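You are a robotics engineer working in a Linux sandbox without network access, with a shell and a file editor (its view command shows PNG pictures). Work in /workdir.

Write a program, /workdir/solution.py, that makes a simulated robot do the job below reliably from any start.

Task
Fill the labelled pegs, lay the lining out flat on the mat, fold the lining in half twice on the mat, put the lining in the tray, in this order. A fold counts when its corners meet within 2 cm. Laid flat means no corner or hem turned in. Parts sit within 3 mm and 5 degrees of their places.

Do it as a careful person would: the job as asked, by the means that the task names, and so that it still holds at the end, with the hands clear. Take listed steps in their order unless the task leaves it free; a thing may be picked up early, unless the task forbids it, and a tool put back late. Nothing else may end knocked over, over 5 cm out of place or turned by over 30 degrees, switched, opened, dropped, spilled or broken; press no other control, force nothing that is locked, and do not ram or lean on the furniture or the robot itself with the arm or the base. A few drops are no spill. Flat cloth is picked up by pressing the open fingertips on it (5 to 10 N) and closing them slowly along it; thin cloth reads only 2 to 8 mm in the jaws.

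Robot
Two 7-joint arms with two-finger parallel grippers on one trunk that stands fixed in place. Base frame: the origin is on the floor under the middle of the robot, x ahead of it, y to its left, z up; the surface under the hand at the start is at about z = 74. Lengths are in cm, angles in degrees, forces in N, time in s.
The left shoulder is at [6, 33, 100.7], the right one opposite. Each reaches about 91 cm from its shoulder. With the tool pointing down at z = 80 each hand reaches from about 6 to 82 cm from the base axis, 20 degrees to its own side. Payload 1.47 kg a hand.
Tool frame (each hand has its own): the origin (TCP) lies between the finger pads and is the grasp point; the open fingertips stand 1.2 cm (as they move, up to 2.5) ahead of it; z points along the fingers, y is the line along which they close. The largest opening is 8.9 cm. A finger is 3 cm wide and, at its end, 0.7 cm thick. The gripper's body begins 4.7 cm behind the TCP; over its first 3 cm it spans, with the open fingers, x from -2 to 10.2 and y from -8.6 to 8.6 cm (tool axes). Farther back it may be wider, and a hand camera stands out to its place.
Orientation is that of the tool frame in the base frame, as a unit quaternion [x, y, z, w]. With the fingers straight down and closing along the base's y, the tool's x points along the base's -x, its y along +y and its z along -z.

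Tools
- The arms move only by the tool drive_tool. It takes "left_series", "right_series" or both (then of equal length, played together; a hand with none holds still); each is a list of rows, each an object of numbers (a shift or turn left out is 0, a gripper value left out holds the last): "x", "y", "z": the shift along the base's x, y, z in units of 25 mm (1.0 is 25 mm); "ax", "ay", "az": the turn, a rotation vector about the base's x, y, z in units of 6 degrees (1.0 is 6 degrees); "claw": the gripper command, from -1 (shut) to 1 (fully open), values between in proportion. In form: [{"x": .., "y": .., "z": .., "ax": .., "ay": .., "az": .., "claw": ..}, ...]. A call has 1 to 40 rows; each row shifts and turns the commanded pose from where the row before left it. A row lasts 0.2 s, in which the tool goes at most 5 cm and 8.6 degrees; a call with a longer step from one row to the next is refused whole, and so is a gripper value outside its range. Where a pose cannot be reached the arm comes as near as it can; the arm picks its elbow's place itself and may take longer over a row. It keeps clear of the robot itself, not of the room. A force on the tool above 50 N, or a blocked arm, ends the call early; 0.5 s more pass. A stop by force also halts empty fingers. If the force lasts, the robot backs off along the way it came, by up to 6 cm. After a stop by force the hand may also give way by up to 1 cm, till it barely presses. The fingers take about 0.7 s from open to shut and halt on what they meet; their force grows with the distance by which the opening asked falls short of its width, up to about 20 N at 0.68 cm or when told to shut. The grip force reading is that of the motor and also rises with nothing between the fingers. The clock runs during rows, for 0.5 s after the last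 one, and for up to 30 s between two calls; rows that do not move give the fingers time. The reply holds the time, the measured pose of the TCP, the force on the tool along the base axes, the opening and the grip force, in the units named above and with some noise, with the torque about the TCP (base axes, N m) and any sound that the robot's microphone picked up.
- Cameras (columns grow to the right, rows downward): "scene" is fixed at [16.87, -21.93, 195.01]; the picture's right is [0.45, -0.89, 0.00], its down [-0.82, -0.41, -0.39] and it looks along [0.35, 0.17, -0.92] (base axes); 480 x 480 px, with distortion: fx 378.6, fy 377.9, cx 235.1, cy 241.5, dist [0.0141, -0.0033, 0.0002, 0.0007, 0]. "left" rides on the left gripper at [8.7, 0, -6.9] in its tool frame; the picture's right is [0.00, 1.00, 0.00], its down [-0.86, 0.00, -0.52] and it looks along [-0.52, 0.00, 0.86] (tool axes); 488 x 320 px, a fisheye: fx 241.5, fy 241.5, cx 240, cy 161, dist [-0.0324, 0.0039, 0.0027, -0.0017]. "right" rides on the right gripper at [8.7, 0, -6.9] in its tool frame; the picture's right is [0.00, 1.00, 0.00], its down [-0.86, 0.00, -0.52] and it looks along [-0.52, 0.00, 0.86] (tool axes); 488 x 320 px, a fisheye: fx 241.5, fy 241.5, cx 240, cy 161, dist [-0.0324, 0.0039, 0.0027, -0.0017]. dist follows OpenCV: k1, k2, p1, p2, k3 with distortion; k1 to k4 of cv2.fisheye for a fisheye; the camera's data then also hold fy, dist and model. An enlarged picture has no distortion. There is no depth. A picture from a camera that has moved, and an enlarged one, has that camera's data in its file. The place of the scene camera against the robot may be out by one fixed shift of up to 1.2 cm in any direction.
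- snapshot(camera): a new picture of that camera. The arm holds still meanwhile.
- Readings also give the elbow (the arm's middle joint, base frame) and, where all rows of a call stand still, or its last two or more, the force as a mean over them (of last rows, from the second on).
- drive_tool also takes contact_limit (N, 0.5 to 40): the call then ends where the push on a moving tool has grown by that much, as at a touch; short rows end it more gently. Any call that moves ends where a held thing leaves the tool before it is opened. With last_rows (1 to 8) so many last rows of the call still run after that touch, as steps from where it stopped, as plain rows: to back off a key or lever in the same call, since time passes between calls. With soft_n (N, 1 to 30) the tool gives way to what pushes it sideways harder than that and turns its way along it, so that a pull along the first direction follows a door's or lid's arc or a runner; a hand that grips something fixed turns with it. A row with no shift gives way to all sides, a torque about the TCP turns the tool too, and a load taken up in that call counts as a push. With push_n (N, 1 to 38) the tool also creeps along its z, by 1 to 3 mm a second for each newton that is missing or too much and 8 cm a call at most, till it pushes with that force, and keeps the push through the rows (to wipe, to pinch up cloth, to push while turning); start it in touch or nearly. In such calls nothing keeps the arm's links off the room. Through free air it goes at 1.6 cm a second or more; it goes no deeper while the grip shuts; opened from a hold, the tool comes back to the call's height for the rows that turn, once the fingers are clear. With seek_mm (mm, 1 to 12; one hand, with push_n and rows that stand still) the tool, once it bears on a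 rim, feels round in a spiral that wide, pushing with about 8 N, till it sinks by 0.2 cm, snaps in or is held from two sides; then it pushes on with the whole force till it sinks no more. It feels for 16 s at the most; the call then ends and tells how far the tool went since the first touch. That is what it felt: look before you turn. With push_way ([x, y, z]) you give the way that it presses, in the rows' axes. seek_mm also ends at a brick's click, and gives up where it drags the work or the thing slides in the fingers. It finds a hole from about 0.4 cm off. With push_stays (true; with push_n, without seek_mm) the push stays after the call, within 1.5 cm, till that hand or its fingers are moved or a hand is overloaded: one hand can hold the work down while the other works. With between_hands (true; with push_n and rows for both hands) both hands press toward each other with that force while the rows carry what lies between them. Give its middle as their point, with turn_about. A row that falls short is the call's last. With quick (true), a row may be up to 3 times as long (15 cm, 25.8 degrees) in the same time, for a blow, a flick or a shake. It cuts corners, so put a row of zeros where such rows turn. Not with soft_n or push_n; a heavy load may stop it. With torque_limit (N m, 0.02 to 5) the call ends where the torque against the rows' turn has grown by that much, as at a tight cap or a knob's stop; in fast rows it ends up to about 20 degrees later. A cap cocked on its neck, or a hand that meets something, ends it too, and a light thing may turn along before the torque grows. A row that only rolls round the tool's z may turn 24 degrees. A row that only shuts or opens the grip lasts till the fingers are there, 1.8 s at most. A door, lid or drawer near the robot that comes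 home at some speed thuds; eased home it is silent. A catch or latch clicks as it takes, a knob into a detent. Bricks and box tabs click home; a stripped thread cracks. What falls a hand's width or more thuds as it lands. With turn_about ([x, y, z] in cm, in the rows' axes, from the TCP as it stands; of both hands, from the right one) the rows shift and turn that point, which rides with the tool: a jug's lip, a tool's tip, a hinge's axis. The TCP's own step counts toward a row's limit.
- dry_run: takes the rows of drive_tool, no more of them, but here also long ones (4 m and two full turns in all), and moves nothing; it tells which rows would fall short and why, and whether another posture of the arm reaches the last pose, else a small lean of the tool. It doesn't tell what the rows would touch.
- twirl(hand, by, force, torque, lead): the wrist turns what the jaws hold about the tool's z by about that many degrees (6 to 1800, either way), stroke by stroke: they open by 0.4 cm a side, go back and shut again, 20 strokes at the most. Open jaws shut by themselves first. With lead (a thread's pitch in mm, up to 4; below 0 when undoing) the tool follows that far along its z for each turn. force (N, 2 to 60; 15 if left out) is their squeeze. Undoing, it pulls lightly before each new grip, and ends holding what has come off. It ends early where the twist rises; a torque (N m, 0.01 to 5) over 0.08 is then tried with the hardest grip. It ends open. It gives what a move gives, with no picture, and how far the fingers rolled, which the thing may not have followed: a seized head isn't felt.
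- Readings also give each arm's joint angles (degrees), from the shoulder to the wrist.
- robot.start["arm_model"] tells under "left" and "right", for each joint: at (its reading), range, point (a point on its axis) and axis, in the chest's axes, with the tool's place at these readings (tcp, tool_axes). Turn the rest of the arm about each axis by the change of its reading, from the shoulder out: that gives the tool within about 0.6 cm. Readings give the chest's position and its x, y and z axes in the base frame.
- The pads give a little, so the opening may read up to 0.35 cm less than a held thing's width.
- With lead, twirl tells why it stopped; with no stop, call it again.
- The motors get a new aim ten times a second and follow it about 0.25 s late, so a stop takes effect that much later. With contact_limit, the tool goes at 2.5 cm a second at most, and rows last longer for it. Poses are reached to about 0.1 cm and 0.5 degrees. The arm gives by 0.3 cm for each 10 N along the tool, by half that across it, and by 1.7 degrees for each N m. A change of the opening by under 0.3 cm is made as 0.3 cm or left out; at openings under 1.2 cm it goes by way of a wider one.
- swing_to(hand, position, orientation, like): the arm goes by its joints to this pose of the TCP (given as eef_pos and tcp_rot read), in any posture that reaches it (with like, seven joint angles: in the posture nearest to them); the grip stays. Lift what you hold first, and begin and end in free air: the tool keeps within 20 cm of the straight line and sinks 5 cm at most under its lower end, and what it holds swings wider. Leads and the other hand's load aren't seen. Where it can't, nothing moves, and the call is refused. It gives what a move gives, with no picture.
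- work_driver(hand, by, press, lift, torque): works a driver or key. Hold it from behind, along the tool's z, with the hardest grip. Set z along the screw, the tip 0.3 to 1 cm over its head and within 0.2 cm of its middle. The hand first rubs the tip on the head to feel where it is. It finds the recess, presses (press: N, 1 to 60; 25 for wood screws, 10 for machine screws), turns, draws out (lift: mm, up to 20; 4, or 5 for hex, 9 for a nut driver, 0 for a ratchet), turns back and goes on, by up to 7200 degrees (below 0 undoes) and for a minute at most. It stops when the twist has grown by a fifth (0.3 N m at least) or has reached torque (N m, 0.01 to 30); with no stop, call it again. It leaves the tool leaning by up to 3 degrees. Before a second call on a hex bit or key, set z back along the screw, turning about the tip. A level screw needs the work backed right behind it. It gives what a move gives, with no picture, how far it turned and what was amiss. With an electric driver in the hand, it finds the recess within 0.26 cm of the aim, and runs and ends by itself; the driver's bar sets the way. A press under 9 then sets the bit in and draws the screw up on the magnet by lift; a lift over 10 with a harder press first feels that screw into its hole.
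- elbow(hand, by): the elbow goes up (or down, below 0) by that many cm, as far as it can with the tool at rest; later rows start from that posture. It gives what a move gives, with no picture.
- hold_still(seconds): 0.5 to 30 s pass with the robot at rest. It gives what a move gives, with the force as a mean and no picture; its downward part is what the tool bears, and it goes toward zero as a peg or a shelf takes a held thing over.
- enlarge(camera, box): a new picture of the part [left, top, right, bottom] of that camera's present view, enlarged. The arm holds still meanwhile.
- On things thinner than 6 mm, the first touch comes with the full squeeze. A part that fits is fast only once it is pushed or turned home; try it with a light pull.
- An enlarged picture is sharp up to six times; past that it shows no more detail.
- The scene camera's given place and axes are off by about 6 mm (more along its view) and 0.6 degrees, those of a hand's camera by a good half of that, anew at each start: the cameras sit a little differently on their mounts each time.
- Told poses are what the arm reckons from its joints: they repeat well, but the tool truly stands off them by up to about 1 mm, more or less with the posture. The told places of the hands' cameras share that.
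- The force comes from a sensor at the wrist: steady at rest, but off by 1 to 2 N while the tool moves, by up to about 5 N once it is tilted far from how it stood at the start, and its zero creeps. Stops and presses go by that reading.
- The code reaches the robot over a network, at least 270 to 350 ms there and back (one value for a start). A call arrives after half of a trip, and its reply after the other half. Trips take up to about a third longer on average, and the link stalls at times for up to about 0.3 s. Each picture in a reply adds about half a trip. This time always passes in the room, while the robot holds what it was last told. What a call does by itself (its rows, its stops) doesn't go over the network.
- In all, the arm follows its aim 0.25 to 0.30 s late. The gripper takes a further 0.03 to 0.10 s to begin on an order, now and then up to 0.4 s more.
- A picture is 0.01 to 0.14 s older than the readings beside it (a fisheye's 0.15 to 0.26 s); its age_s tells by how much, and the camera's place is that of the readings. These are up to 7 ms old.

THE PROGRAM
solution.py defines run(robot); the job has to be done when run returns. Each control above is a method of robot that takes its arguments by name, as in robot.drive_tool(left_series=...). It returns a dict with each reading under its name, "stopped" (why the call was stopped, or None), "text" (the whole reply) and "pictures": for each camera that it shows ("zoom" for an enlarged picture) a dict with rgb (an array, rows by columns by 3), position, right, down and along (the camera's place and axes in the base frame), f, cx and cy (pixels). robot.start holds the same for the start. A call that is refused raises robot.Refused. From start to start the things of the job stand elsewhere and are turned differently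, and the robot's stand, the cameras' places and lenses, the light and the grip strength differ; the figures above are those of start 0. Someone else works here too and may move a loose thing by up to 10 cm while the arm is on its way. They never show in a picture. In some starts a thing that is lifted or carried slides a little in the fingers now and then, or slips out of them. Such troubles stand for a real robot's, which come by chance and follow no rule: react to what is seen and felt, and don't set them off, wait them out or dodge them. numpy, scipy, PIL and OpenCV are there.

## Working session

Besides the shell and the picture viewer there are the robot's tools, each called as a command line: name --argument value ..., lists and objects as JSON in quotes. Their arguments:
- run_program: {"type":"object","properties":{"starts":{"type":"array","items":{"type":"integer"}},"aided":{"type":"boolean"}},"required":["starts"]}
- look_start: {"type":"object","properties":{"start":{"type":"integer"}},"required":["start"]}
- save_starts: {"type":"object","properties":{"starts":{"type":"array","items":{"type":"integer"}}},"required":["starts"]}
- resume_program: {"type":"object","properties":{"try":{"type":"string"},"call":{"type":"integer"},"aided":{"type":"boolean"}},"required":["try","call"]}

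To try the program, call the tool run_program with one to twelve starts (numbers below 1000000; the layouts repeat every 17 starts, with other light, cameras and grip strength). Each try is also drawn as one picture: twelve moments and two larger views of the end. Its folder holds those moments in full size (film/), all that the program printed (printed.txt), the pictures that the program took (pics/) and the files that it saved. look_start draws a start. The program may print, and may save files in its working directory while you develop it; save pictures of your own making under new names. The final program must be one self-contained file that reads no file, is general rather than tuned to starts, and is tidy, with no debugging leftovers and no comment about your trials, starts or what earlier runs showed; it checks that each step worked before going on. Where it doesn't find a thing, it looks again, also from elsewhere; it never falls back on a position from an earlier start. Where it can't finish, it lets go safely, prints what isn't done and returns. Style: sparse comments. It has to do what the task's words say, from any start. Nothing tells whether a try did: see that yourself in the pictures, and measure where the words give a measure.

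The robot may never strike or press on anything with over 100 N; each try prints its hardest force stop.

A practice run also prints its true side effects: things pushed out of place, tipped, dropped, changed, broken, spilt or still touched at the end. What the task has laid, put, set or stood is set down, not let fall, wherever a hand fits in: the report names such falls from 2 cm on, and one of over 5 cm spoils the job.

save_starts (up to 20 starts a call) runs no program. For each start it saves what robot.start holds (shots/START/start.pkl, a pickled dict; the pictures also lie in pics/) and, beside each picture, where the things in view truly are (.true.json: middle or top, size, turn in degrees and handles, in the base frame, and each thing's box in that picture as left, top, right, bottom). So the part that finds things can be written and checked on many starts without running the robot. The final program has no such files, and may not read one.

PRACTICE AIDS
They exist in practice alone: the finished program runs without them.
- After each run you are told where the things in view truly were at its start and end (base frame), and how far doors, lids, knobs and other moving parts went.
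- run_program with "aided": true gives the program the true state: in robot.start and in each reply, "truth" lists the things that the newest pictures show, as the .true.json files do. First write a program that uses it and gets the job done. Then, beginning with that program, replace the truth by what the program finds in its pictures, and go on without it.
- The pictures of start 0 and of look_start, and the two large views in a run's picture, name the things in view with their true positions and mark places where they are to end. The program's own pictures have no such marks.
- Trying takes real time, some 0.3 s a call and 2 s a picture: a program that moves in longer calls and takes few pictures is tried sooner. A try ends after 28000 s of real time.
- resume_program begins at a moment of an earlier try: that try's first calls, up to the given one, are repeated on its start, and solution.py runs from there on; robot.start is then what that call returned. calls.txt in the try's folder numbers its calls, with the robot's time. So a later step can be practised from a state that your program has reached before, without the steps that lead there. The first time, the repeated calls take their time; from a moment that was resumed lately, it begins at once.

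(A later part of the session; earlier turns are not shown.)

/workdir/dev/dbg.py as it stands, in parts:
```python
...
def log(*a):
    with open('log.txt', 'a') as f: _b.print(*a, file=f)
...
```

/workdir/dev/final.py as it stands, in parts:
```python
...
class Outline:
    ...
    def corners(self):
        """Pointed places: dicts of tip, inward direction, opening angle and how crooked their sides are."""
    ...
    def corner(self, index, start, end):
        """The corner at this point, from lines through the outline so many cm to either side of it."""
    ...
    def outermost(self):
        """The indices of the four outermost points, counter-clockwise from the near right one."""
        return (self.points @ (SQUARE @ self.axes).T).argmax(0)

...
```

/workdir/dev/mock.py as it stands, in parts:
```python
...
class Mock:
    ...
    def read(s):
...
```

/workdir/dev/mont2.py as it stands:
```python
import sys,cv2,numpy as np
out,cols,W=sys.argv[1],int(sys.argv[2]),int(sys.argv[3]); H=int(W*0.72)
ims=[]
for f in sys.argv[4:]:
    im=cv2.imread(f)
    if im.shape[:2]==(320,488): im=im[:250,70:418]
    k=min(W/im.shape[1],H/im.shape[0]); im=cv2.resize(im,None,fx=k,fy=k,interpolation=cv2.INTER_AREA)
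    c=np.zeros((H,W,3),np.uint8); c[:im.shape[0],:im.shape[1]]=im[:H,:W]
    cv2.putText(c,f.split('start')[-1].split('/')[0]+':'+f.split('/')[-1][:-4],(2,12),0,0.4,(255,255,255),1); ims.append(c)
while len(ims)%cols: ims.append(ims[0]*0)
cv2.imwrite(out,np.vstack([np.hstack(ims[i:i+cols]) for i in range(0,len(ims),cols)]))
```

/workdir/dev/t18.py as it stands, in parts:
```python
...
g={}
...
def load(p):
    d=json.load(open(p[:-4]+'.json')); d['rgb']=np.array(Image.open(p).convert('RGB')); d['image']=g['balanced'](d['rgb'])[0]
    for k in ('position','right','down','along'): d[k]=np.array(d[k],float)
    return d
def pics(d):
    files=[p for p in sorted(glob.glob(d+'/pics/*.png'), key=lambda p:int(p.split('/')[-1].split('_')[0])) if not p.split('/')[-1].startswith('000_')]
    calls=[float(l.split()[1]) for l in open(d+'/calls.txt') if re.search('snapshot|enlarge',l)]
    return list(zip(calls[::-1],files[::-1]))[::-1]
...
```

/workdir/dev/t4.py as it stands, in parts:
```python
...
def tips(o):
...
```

resume_program --try "081_start116" --call 332 --aided true

```text
start 116: the program ran to its end; ended at 1106 s after 105 calls; force stops 0; side effects: none; picture: runs/085_start116/film.png
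truly, at the start (base frame, cm): spool of red thread middle [30.0, 19.1, 75.7], turned -6.0 degrees; roll of teal binding middle [26.8, 44.1, 75.8], turned 109.0 degrees; roll of black webbing middle [34.5, 32.9, 75.8], turned 173.0 degrees; lining middle [52.2, 35.8, 75.8], its own corners [[50.3, 40.8, 74.1], [42.7, 30.3, 75.5], [60.5, 33.6, 74.1], [57.9, 48.4, 74.1]], 23% lying open; mat top [54.5, 2.0, 74.0], turned -90.0 degrees; tray top [37.7, -32.0, 74.5], turned -90.0 degrees; trimmings board middle [29.9, 35.2, 74.4], turned -96.0 degrees; leaflet middle [70.0, -6.5, 87.3], turned -87.0 degrees; tray middle [41.5, -32.0, 76.5], turned -90.0 degrees
truly, at the end (base frame, cm): spool of red thread middle [52.9, -23.8, 79.3], turned -160.0 degrees; roll of teal binding middle [52.9, -31.9, 77.8], turned 111.0 degrees; roll of black webbing middle [52.9, -40.1, 78.0], turned 172.0 degrees; lining middle [39.8, 3.8, 74.1], its own corners [[23.1, 23.0, 74.1], [24.6, -15.4, 74.3], [56.1, -15.1, 75.4], [55.7, 23.6, 75.0]], 99% lying open; mat top [54.5, 2.0, 74.0], turned -90.0 degrees; tray top [37.7, -32.0, 74.5], turned -90.0 degrees; trimmings board middle [28.3, 46.8, 74.4], turned -90.0 degrees; leaflet middle [70.0, -6.5, 87.3], turned -87.0 degrees
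```

```bash
cd /workdir; d=$(ls -d runs/*_start116 | tail -1); grep -v "dragged\|^turn \|^pair" $d/log.txt | cut -c1-170; python3 dev/mont2.py tmp/m.png 4 380 $(ls $d/pics/*.png | sort -t/ -k4 -n | tail -16)
```

```text
start
  share 0.992 lack [0.  0.  0.2 0.1] skew 0.7 hem 0.5 spread ['+0.8/88/0.10', '+0.4/90/0.08', '-1.9/84/0.16', '+0.0/90/0.04'] -1
[LOOK] t841.2 r4  [[55.8,-15.9,74.1],[54.3,21.8,74.1],[24.9,23.5,75.3],[24.1,-14.8,75.6]] 0.99
turned
  share 0.761 lack [-2.4 12.2 -3.7  7.2] skew 2.5 hem 3.1 spread ['+0.4/81/0.03', '-1.2/115/0.32', '+0.4/81/0.04', '+0.5/83/0.14'] -1
[LOOK] t872.2 r35  [[21.2,-12.2,70.8],[54.3,-1.3,74.4],[56.6,19.3,75.5],[19.5,19.9,71.4]] 0.79
turned
  share 0.832 lack [-0.2 10.3  0.   0.8] skew -1.8 hem 2.6 spread ['-1.6/89/0.10', '-0.9/94/0.07', '+0.7/91/0.06', '+0.2/90/0.03'] 14
[LOOK] t900.3 r68  [[22.9,22.9,74.1],[34.7,-12.6,74.1],[60.3,0.9,76.8],[54.9,24.0,75.5]] 0.84
stretched
  share 0.811 lack [ 5.2  3.  -0.5  1.7] skew -1.6 hem 2.7 spread ['-1.1/118/0.31', '-1.1/74/0.03', '+0.3/86/0.04', '+0.2/89/0.02'] 0
[LOOK] t917.9 r87  [[24.1,23.3,74.1],[34.1,-12.7,74.2],[53.7,-14.1,75.7],[56.5,21.7,75.0]] 0.82
stretched
  share 0.913 lack [ 2.6  0.9 -0.3  0.7] skew 0.1 hem 1.3 spread ['-0.8/107/0.23', '+0.5/86/0.14', '+0.2/86/0.04', '+0.3/90/0.03'] 1
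[LOOK] t933.9 r101  [[23.7,23.3,74.1],[30.1,-13.5,74.2],[55.0,-14.4,75.7],[55.9,23.4,75.0]] 0.91
stretched
  share 0.925 lack [2.1 0.3 0.  0.5] skew -1.1 hem 1.3 spread ['-1.1/101/0.24', '+0.3/85/0.09', '+0.2/87/0.04', '+0.2/89/0.04'] 0
[LOOK] t950.7 r114  [[24.0,23.9,74.1],[29.5,-13.5,74.1],[55.7,-15.2,75.3],[55.9,23.4,75.0]] 0.92
stretched
  share 0.947 lack [ 0.9  0.4 -0.   0.7] skew -0.7 hem 1.1 spread ['-1.3/97/0.23', '+0.4/85/0.08', '+0.2/88/0.05', '+0.3/88/0.03'] 0
[LOOK] t966.4 r127  [[24.0,23.9,74.1],[27.5,-13.4,74.1],[55.7,-15.0,75.4],[56.0,23.5,75.0]] 0.95
wiped
  share 0.981 lack [ 0.3  1.1 -0.6  0.2] skew 0.4 hem 0.8 spread ['+0.5/90/0.05', '+0.2/90/0.07', '+0.3/87/0.04', '+0.2/91/0.04'] 1
[LOOK] t994.6 r158  [[24.2,24.2,74.1],[24.9,-15.2,74.1],[56.9,-14.0,75.4],[56.8,23.9,75.0]] 0.99
meet [ 24.5 -15.2] true [ 24.9 -15.2   0. ] [-0.2 -0.1  0.   0.1 -0. ] [-0.2  0.2  0.5  0.6  0.6]
landed [ 24.9 -15.2   0. ]
pressed [ 25.1 -15.    0. ]
closed [ 25.1 -15.    0. ]
[closed] t1019.8 r175 r[  26.2  -13.6   76.6 -224.3] F[0.8 2.1 7.5] w0.3/4.8 [[22.6,22.1,74.1],[25.1,-15.0,74.1],[54.8,-16.4,75.5],[55.0,21.7,75.0]] 0.96
opened [ 24.9 -15.2   0. ]
lifted [ 24.5 -15.9   0. ]
ironed
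UNTWIST right [-11.2, -33.5, 60.9, 159.9, 42.0, 46.0, 57.4] [-7.2, -1.0, 1.1, 101.1, -1.7, 95.7, -148.9]
  now [-7.2, -1.2, 1.2, 101.1, -1.6, 95.8, -148.9] [ 46.  -38.  106.  -37.  -15.9  -0. ] 1032.3
  share 0.975 lack [-0.1  1.  -0.4  0.5] skew 0.9 hem 0.7 spread ['-0.3/126/0.19', '+0.2/92/0.10', '+0.5/86/0.07', '+0.2/92/0.06'] -1
[LOOK] t1040.5 r191  [[22.7,22.1,74.1],[24.5,-15.9,74.1],[54.8,-16.5,75.5],[55.0,21.7,75.0]] 0.96
meet [ 23.4 -16.5] true [ 24.5 -15.9   0. ] [-0.3 -0.1 -0.1  0.4  0.9] [-0.3 -0.3 -0.3  0.2  0.9]
landed [ 24.5 -15.9   0. ]
pressed [ 24.6 -15.9  -0.1]
closed [ 24.6 -15.9  -0.1]
[closed] t1069.0 r208 r[  25.1  -14.9   76.6 -225.3] F[1.9 1.  7.5] w0.33/2.1 [[21.4,20.4,74.1],[24.6,-15.9,74.0],[53.2,-18.3,75.5],[53.8,19.8,75.0]] 0.97
opened [ 24.5 -16.   -0.1]
lifted [ 23.6 -17.1   0. ]
ironed
UNTWIST right [-0.5, -31.9, 50.3, 163.7, 35.8, 43.7, 63.0] [3.6, -1.0, -9.5, 101.0, -2.0, 96.0, -148.6]
  now [3.6, -1.1, -9.5, 101.1, -1.8, 95.8, -149.0] [ 46.  -38.  106.  -36.8 -15.9  -0. ] 1081.9
  share 0.965 lack [ 0.   0.8 -0.3  0.5] skew 0.8 hem 0.7 spread ['-0.4/134/0.28', '+0.2/91/0.10', '+0.4/86/0.04', '+0.3/90/0.05'] -1
[LOOK] t1088.6 r223  [[21.4,20.4,74.1],[23.6,-17.1,74.1],[53.2,-18.4,75.5],[53.8,19.8,75.0]] 0.97
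stretched
  share 0.988 lack [ 0.   0.4 -0.7  0.3] skew 1.1 hem 0.6 spread ['-0.1/111/0.18', '+0.1/92/0.08', '+0.3/87/0.05', '+0.2/91/0.03'] 2
[LOOK] t1104.4 r236  [[23.1,23.0,74.1],[24.6,-15.4,74.3],[56.1,-15.1,75.4],[55.7,23.6,75.0]] 0.99
```

View /workdir/tmp/m.png

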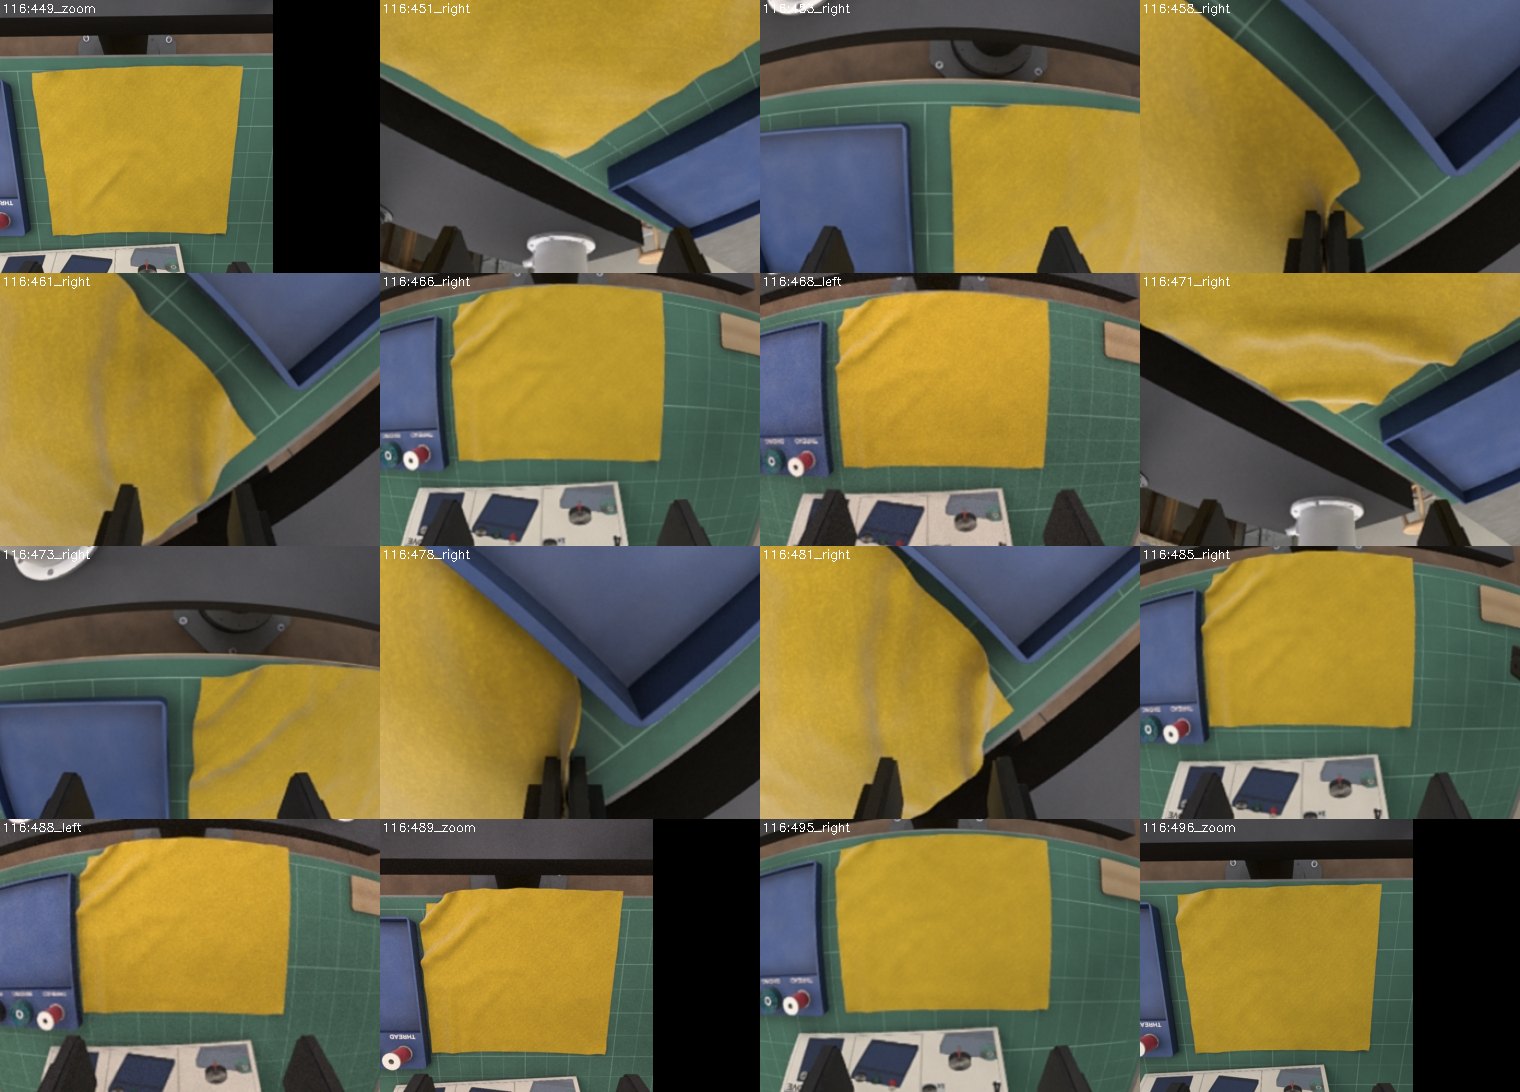

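View /workdir/tmp/s114.png

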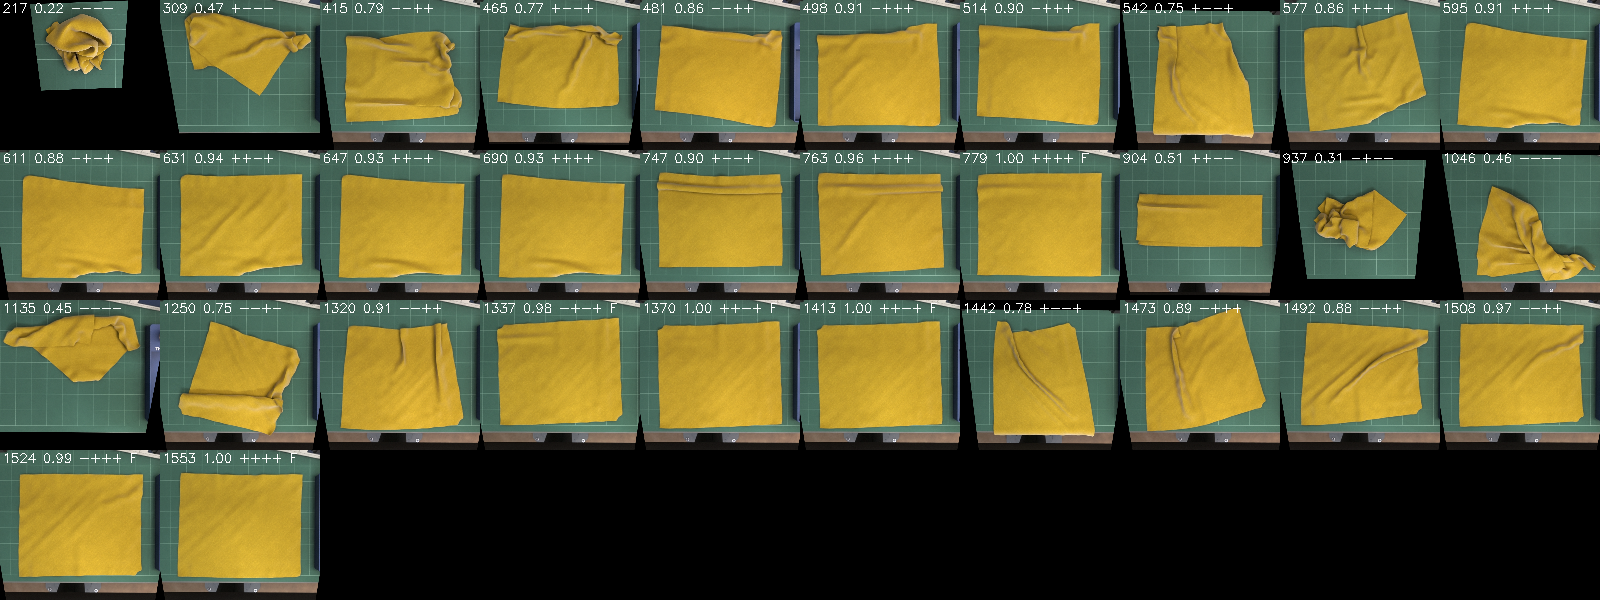

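```bash
cd /workdir; cat > dev/t23.py <<'EOF'
import sys; sys.path.insert(0,'/workdir/dev')
from t18 import *
import cv2, pickle, os
rows=[]
for d in sorted(glob.glob('runs/07[0-7]_start*'))+['runs/085_start116']:
    if not os.path.exists(d+'/log.txt'): continue
    P=pics(d); txt=open(d+'/log.txt').read()
    for m in re.finditer(r'^\[LOOK\] t(\S+) r\d+\s+(\[\[.*\]\]) (\S+)',txt,re.M):
        if float(m[3])<0.88: continue
        t=float(m[1]); c=[p for tt,p in P if tt<=t+0.9][-1:]
        if not c: continue
        try: pic=load(c[0]); o=g['Outline'](pic); s=g['Sheet'](o)
        except Exception as e: continue
        if s.share<0.88: continue
        K=np.array(json.loads(m[2]))
        for k,i in enumerate(o.outermost()):
            cr=o.corner(i,2.6,7)
            if cr['blunt']<0.55 or abs(cr['angle']-90)>20: continue
            j=np.linalg.norm(K[:,:2]-s.tips[k],axis=1).argmin()
            rows.append(dict(p=c[0],k=k,blunt=cr['blunt'],z=K[j,2]-74.1,off=np.linalg.norm(K[j,:2]-s.tips[k]),tip=s.tips[k]))
pickle.dump(rows,open('tmp/corners.pkl','wb')); print(len(rows))
b=np.array([[r['blunt'],r['z']] for r in rows])
for lo,hi in ((.55,.8),(.8,1.2),(1.2,2.5),(2.5,9)):
    q=b[(b[:,0]>=lo)&(b[:,0]<hi),1]; print(lo,hi,len(q),np.histogram(q,[-9,.05,.25,.6,1.2,9])[0])
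EOF
timeout 500 python3 dev/t23.py
```

```text
457
0.55 0.8 236 [178  17  15   6  20]
0.8 1.2 115 [49  0  5 15 46]
1.2 2.5 102 [28  3  2 43 26]
2.5 9 4 [2 2 0 0 0]
```

```bash
cd /workdir; cat > dev/t24.py <<'EOF'
import sys; sys.path.insert(0,'/workdir/dev')
from t18 import *
import cv2, pickle
from scipy import ndimage
rows=pickle.load(open('tmp/corners.pkl','rb'))
def patch(pic,tip,cell=0.1,half=6):
    t=np.arange(-half,half+cell/2,cell); G=np.stack(np.meshgrid(tip[0]-t,tip[1]-t,indexing='ij'),-1)
    sp=g['project'](pic,np.dstack([G,np.full(G.shape[:2],74.2)])).astype(np.float32)
    return G,cv2.remap(pic['image'],sp[...,0],sp[...,1],cv2.INTER_LINEAR)
out=[]
for r in rows:
    if r['blunt']<0.6: continue
    pic=load(r['p']); o=g['Outline'](pic)
    G,im=patch(pic,r['tip'])
    m=np.zeros(G.shape[:2],np.uint8); cv2.fillPoly(m,[np.round((r['tip']+6-o.points)[:,::-1]/0.1).astype(np.int32)],1)
    dist=ndimage.distance_transform_edt(np.pad(m,1,mode='edge'))[1:-1,1:-1]*0.1
    R=np.linalg.norm(G-r['tip'],axis=-1)
    L=np.log(np.maximum(im[...,0],5))
    zone=(dist>0.35)&(R<2*r['blunt']+2)
    if zone.sum()<10: continue
    gr=ndimage.gaussian_gradient_magnitude(L,1.0)*10
    ref=np.median(L[dist>0.5]); Ls=ndimage.gaussian_filter(L,1.0)
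    r.update(grad=gr[zone&(dist>0.5)].max(initial=0),dark=ref-Ls[zone].min(),im=im,zoom='zoom' in r['p']); out.append(r)
pickle.dump(out,open('tmp/corners2.pkl','wb'))
for lo,hi in ((.6,.8),(.8,1.2),(1.2,9)):
  for name,sel in (('low',lambda z:z<0.12),('mid',lambda z:0.12<=z<0.5),('up',lambda z:z>=0.5)):
    q=[r for r in out if lo<=r['blunt']<hi and sel(r['z'])]
    if q: print(lo,hi,name,len(q),'grad',np.percentile([r['grad'] for r in q],[0,10,25,50,75,90,100]).round(2).tolist(),'dark',np.percentile([r['dark'] for r in q],[0,10,25,50,75,90,100]).round(2).tolist())
EOF
timeout 500 python3 dev/t24.py
```

```text
0.6 0.8 low 121 grad [0.15, 0.21, 0.28, 0.44, 0.58, 0.68, 0.99] dark [0.03, 0.09, 0.16, 0.22, 0.28, 0.33, 0.44]
0.6 0.8 mid 13 grad [0.21, 0.23, 0.27, 0.41, 0.6, 0.61, 0.82] dark [0.12, 0.14, 0.15, 0.2, 0.26, 0.3, 0.34]
0.6 0.8 up 24 grad [0.35, 0.44, 0.49, 0.61, 0.74, 0.82, 0.97] dark [0.18, 0.25, 0.32, 0.37, 0.4, 0.52, 0.59]
0.8 1.2 low 49 grad [0.18, 0.3, 0.47, 0.55, 0.64, 0.72, 0.87] dark [0.04, 0.14, 0.21, 0.26, 0.31, 0.37, 0.42]
0.8 1.2 mid 4 grad [0.56, 0.6, 0.65, 0.74, 0.91, 1.12, 1.25] dark [0.26, 0.26, 0.27, 0.29, 0.33, 0.37, 0.4]
0.8 1.2 up 62 grad [0.31, 0.47, 0.53, 0.62, 0.75, 0.87, 2.77] dark [0.11, 0.3, 0.34, 0.42, 0.48, 0.59, 0.8]
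1.2 9 low 33 grad [0.21, 0.25, 0.46, 0.57, 0.66, 0.82, 1.17] dark [0.06, 0.11, 0.21, 0.27, 0.31, 0.38, 0.53]
1.2 9 mid 2 grad [0.32, 0.35, 0.38, 0.45, 0.51, 0.54, 0.57] dark [0.08, 0.1, 0.13, 0.17, 0.22, 0.24, 0.26]
1.2 9 up 71 grad [0.47, 0.51, 0.61, 0.71, 0.93, 1.52, 3.51] dark [0.28, 0.34, 0.37, 0.41, 0.48, 0.54, 0.85]
```

```bash
cd /workdir; cat > dev/t25.py <<'EOF'
import pickle,cv2,numpy as np
out=pickle.load(open('tmp/corners2.pkl','rb')); rs=np.random.RandomState(0); ims=[]
for lo,hi,sel in ((.8,1.2,lambda z:z<.12),(1.2,9,lambda z:z<.12),(.8,1.2,lambda z:z>.3),(1.2,9,lambda z:z>.3)):
    q=[r for r in out if lo<=r['blunt']<hi and sel(r['z'])]; q=[q[i] for i in np.linspace(0,len(q)-1,20).astype(int)]
    for r in q:
        im=np.clip(r['im'],0,255).astype(np.uint8)[...,::-1]; k=r['k']
        if k in (0,3): im=im[::-1]
        if k in (0,1): im=im[:,::-1]
        im=cv2.resize(im[45:,45:],(150,150),interpolation=cv2.INTER_CUBIC)
        cv2.putText(im,f"k{k} b{r['blunt']:.1f} z{r['z']:.1f} o{r['off']:.1f}",(2,11),0,0.36,(255,255,255),1); ims.append(im)
cv2.imwrite('tmp/c.png',np.vstack([np.hstack(ims[i:i+10]) for i in range(0,80,10)]))
EOF
python3 dev/t25.py
```

```text
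(no output)
```

View /workdir/tmp/c.png

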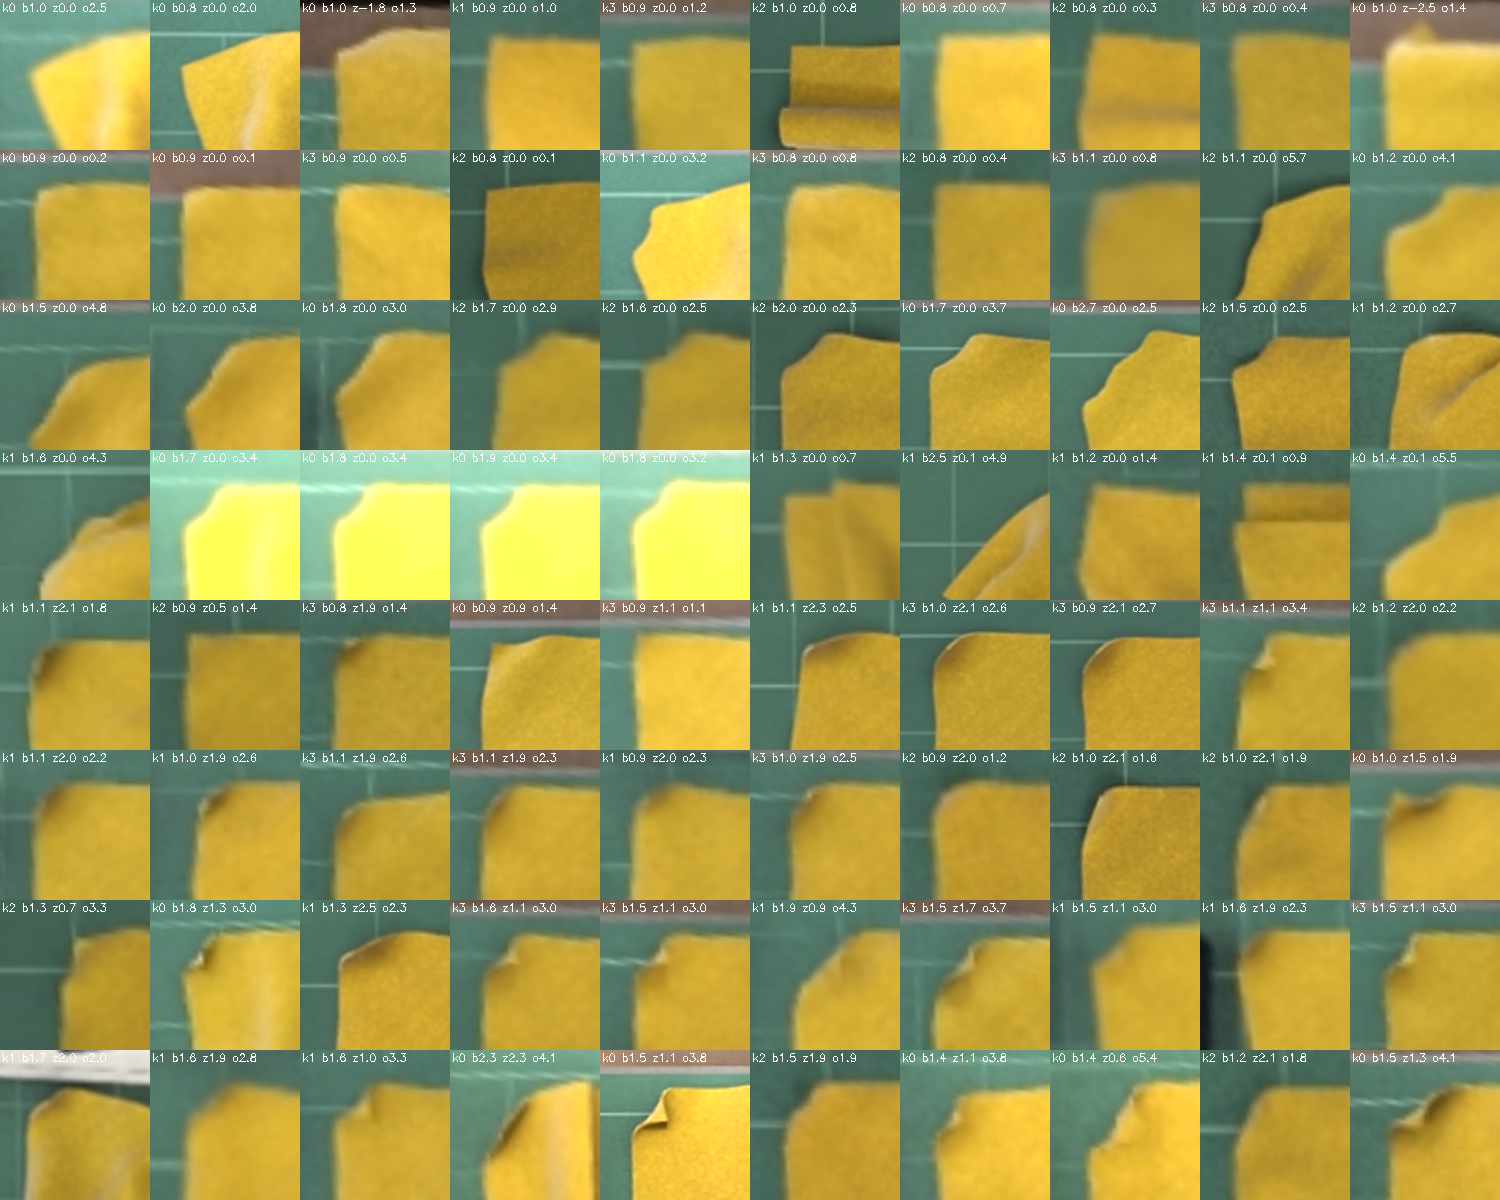

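```bash
cd /workdir; cat > dev/t26.py <<'EOF'
import sys; sys.path.insert(0,'/workdir/dev')
from t18 import *
import cv2, pickle, os
from scipy import ndimage
def cue(o,tip,blunt):
    pic=o.picture; t=np.arange(-6,6.05,0.1); G=np.stack(np.meshgrid(tip[0]-t,tip[1]-t,indexing='ij'),-1)
    sp=g['project'](pic,np.dstack([G,np.full(G.shape[:2],74.2)])).astype(np.float32)
    im=cv2.remap(pic['image'],sp[...,0],sp[...,1],cv2.INTER_LINEAR)
    m=np.zeros(G.shape[:2],np.uint8); cv2.fillPoly(m,[np.round((tip+6-o.points)[:,::-1]/0.1).astype(np.int32)],1)
    dist=ndimage.distance_transform_edt(np.pad(m,1,mode='edge'))[1:-1,1:-1]*0.1
    R=np.linalg.norm(G-tip,axis=-1); L=np.log(np.maximum(im[...,0],5))
    zone=(dist>0.3)&(R<2*blunt+2)
    ref=np.median(L[dist>0.5]); Ls=ndimage.gaussian_filter(L,0.8)
    gr=ndimage.gaussian_gradient_magnitude(L,0.8)*10
    return im,gr[zone&(dist>0.4)].max(initial=0),ref-Ls[zone].min(initial=9)
out=[]
for d in sorted(glob.glob('runs/081_start*')+glob.glob('runs/077_start*')+glob.glob('runs/076_start*')):
    for t,p in pics(d):
        if 'zoom' not in p: continue
        try: o=g['Outline'](load(p)); s=g['Sheet'](o)
        except Exception: continue
        if s.share<0.93: continue
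        for k,i in enumerate(o.outermost()):
            c=o.corner(i,2.6,7)
            if c['blunt']<0.8 or abs(c['angle']-90)>13: continue
            im,gr,dk=cue(o,s.tips[k],c['blunt']); out.append(dict(im=im,k=k,blunt=c['blunt'],grad=gr,dark=dk,tag=d.split('start')[1]+f':{t:.0f}'))
out.sort(key=lambda r:r['dark']); print(len(out)); ims=[]
for r in [out[i] for i in np.linspace(0,len(out)-1,min(96,len(out))).astype(int)]:
    im=np.clip(r['im'],0,255).astype(np.uint8)[...,::-1]; k=r['k']
    if k in (0,3): im=im[::-1]
    if k in (0,1): im=im[:,::-1]
    im=cv2.resize(im[52:112,52:112],(130,130),interpolation=cv2.INTER_CUBIC)
    cv2.putText(im,f"{r['tag']} k{k} b{r['blunt']:.1f}",(2,11),0,0.36,(255,255,255),1); cv2.putText(im,f"d{r['dark']:.2f} g{r['grad']:.2f}",(30,125),0,0.38,(0,0,0),1); ims.append(im)
while len(ims)%12: ims.append(ims[0]*0)
cv2.imwrite('tmp/c.png',np.vstack([np.hstack(ims[i:i+12]) for i in range(0,len(ims),12)]))
EOF
timeout 300 python3 dev/t26.py; grep -h "^\[brushed\]" runs/07[3-7]_start*/log.txt | sed 's/\[\[.*//' | grep -o "F\[[^]]*\]" | paste - - | head -30
```

```text
145
F[-0.9  0.4  3.9]	F[-0.8  0.6  0.5]
F[ 0.  -0.2  2.6]	F[0.1 0.1 0. ]
F[-0.2 -0.5  3. ]	F[-0.3 -0.1  0.3]
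F[-0.3  0.3  4.3]	F[-0.8  4.6  0.6]
F[-3.1 -2.6  3.7]	F[3.5 2.6 0.4]
F[-4.1 -2.9  5.1]	F[5.6 4.8 0.7]
F[-0.8  0.4  4.6]	F[0.1 0.  0.3]
F[-5.5 -4.5  0.7]	F[4.7 4.2 2.6]
F[-1.1  0.5  4. ]	F[ 0.5 -0.4  0.5]
F[-0.4  0.5 -1. ]	F[ 0.2 -0.7  3.2]
F[-0.9  0.6  3.1]	F[ 0.2 -0.7  0.1]
F[-0.1  0.7 -0.9]	F[ 0.2 -1.   3.6]
F[ 0.1  0.4 -0.3]	F[0.2 0.6 2.9]
F[ 0.3 -0.2  1.9]	F[-0.4  0.1  0. ]
F[ 0.1 -0.5  3.4]	F[-0.3  0.1 -0.5]
F[-0.2  0.5  3.4]	F[-0.3 -0.1  0.1]
F[0.6 0.2 0.4]	F[-0.3  0.5  3.9]
F[0.4 0.1 3.8]	F[-1.2  1.7  2.3]
F[0.2 0.1 0.3]	F[ 0.5 -0.1  2.7]
F[-0.2 -0.2  3.5]	F[-0.2  0.3  0.1]
F[0.1 0.6 0.6]	F[0.5 0.7 3.7]
F[ 1.4 -1.5  3.8]	F[-2.9  2.5  2.2]
F[ 0.5 -0.5 -0.2]	F[ 0.  -0.5  4.3]
F[0.1 0.2 0.2]	F[ 0.7 -0.5  2.8]
F[-0.2  0.2  3.4]	F[-0.1  0.1 -0.4]
F[ 0.2 -0.2 -0.4]	F[0.5 0.4 2.6]
F[-0.5 -0.7  2. ]	F[-0.5  0.3  4.3]
F[1.2 1.3 4.3]	F[-0.4  0.4  0.5]
F[ 0.3  0.  -0.3]	F[-0.4  0.   3.9]
F[ 1.   0.5 -1.1]	F[-0.9 -0.1  4.6]
```

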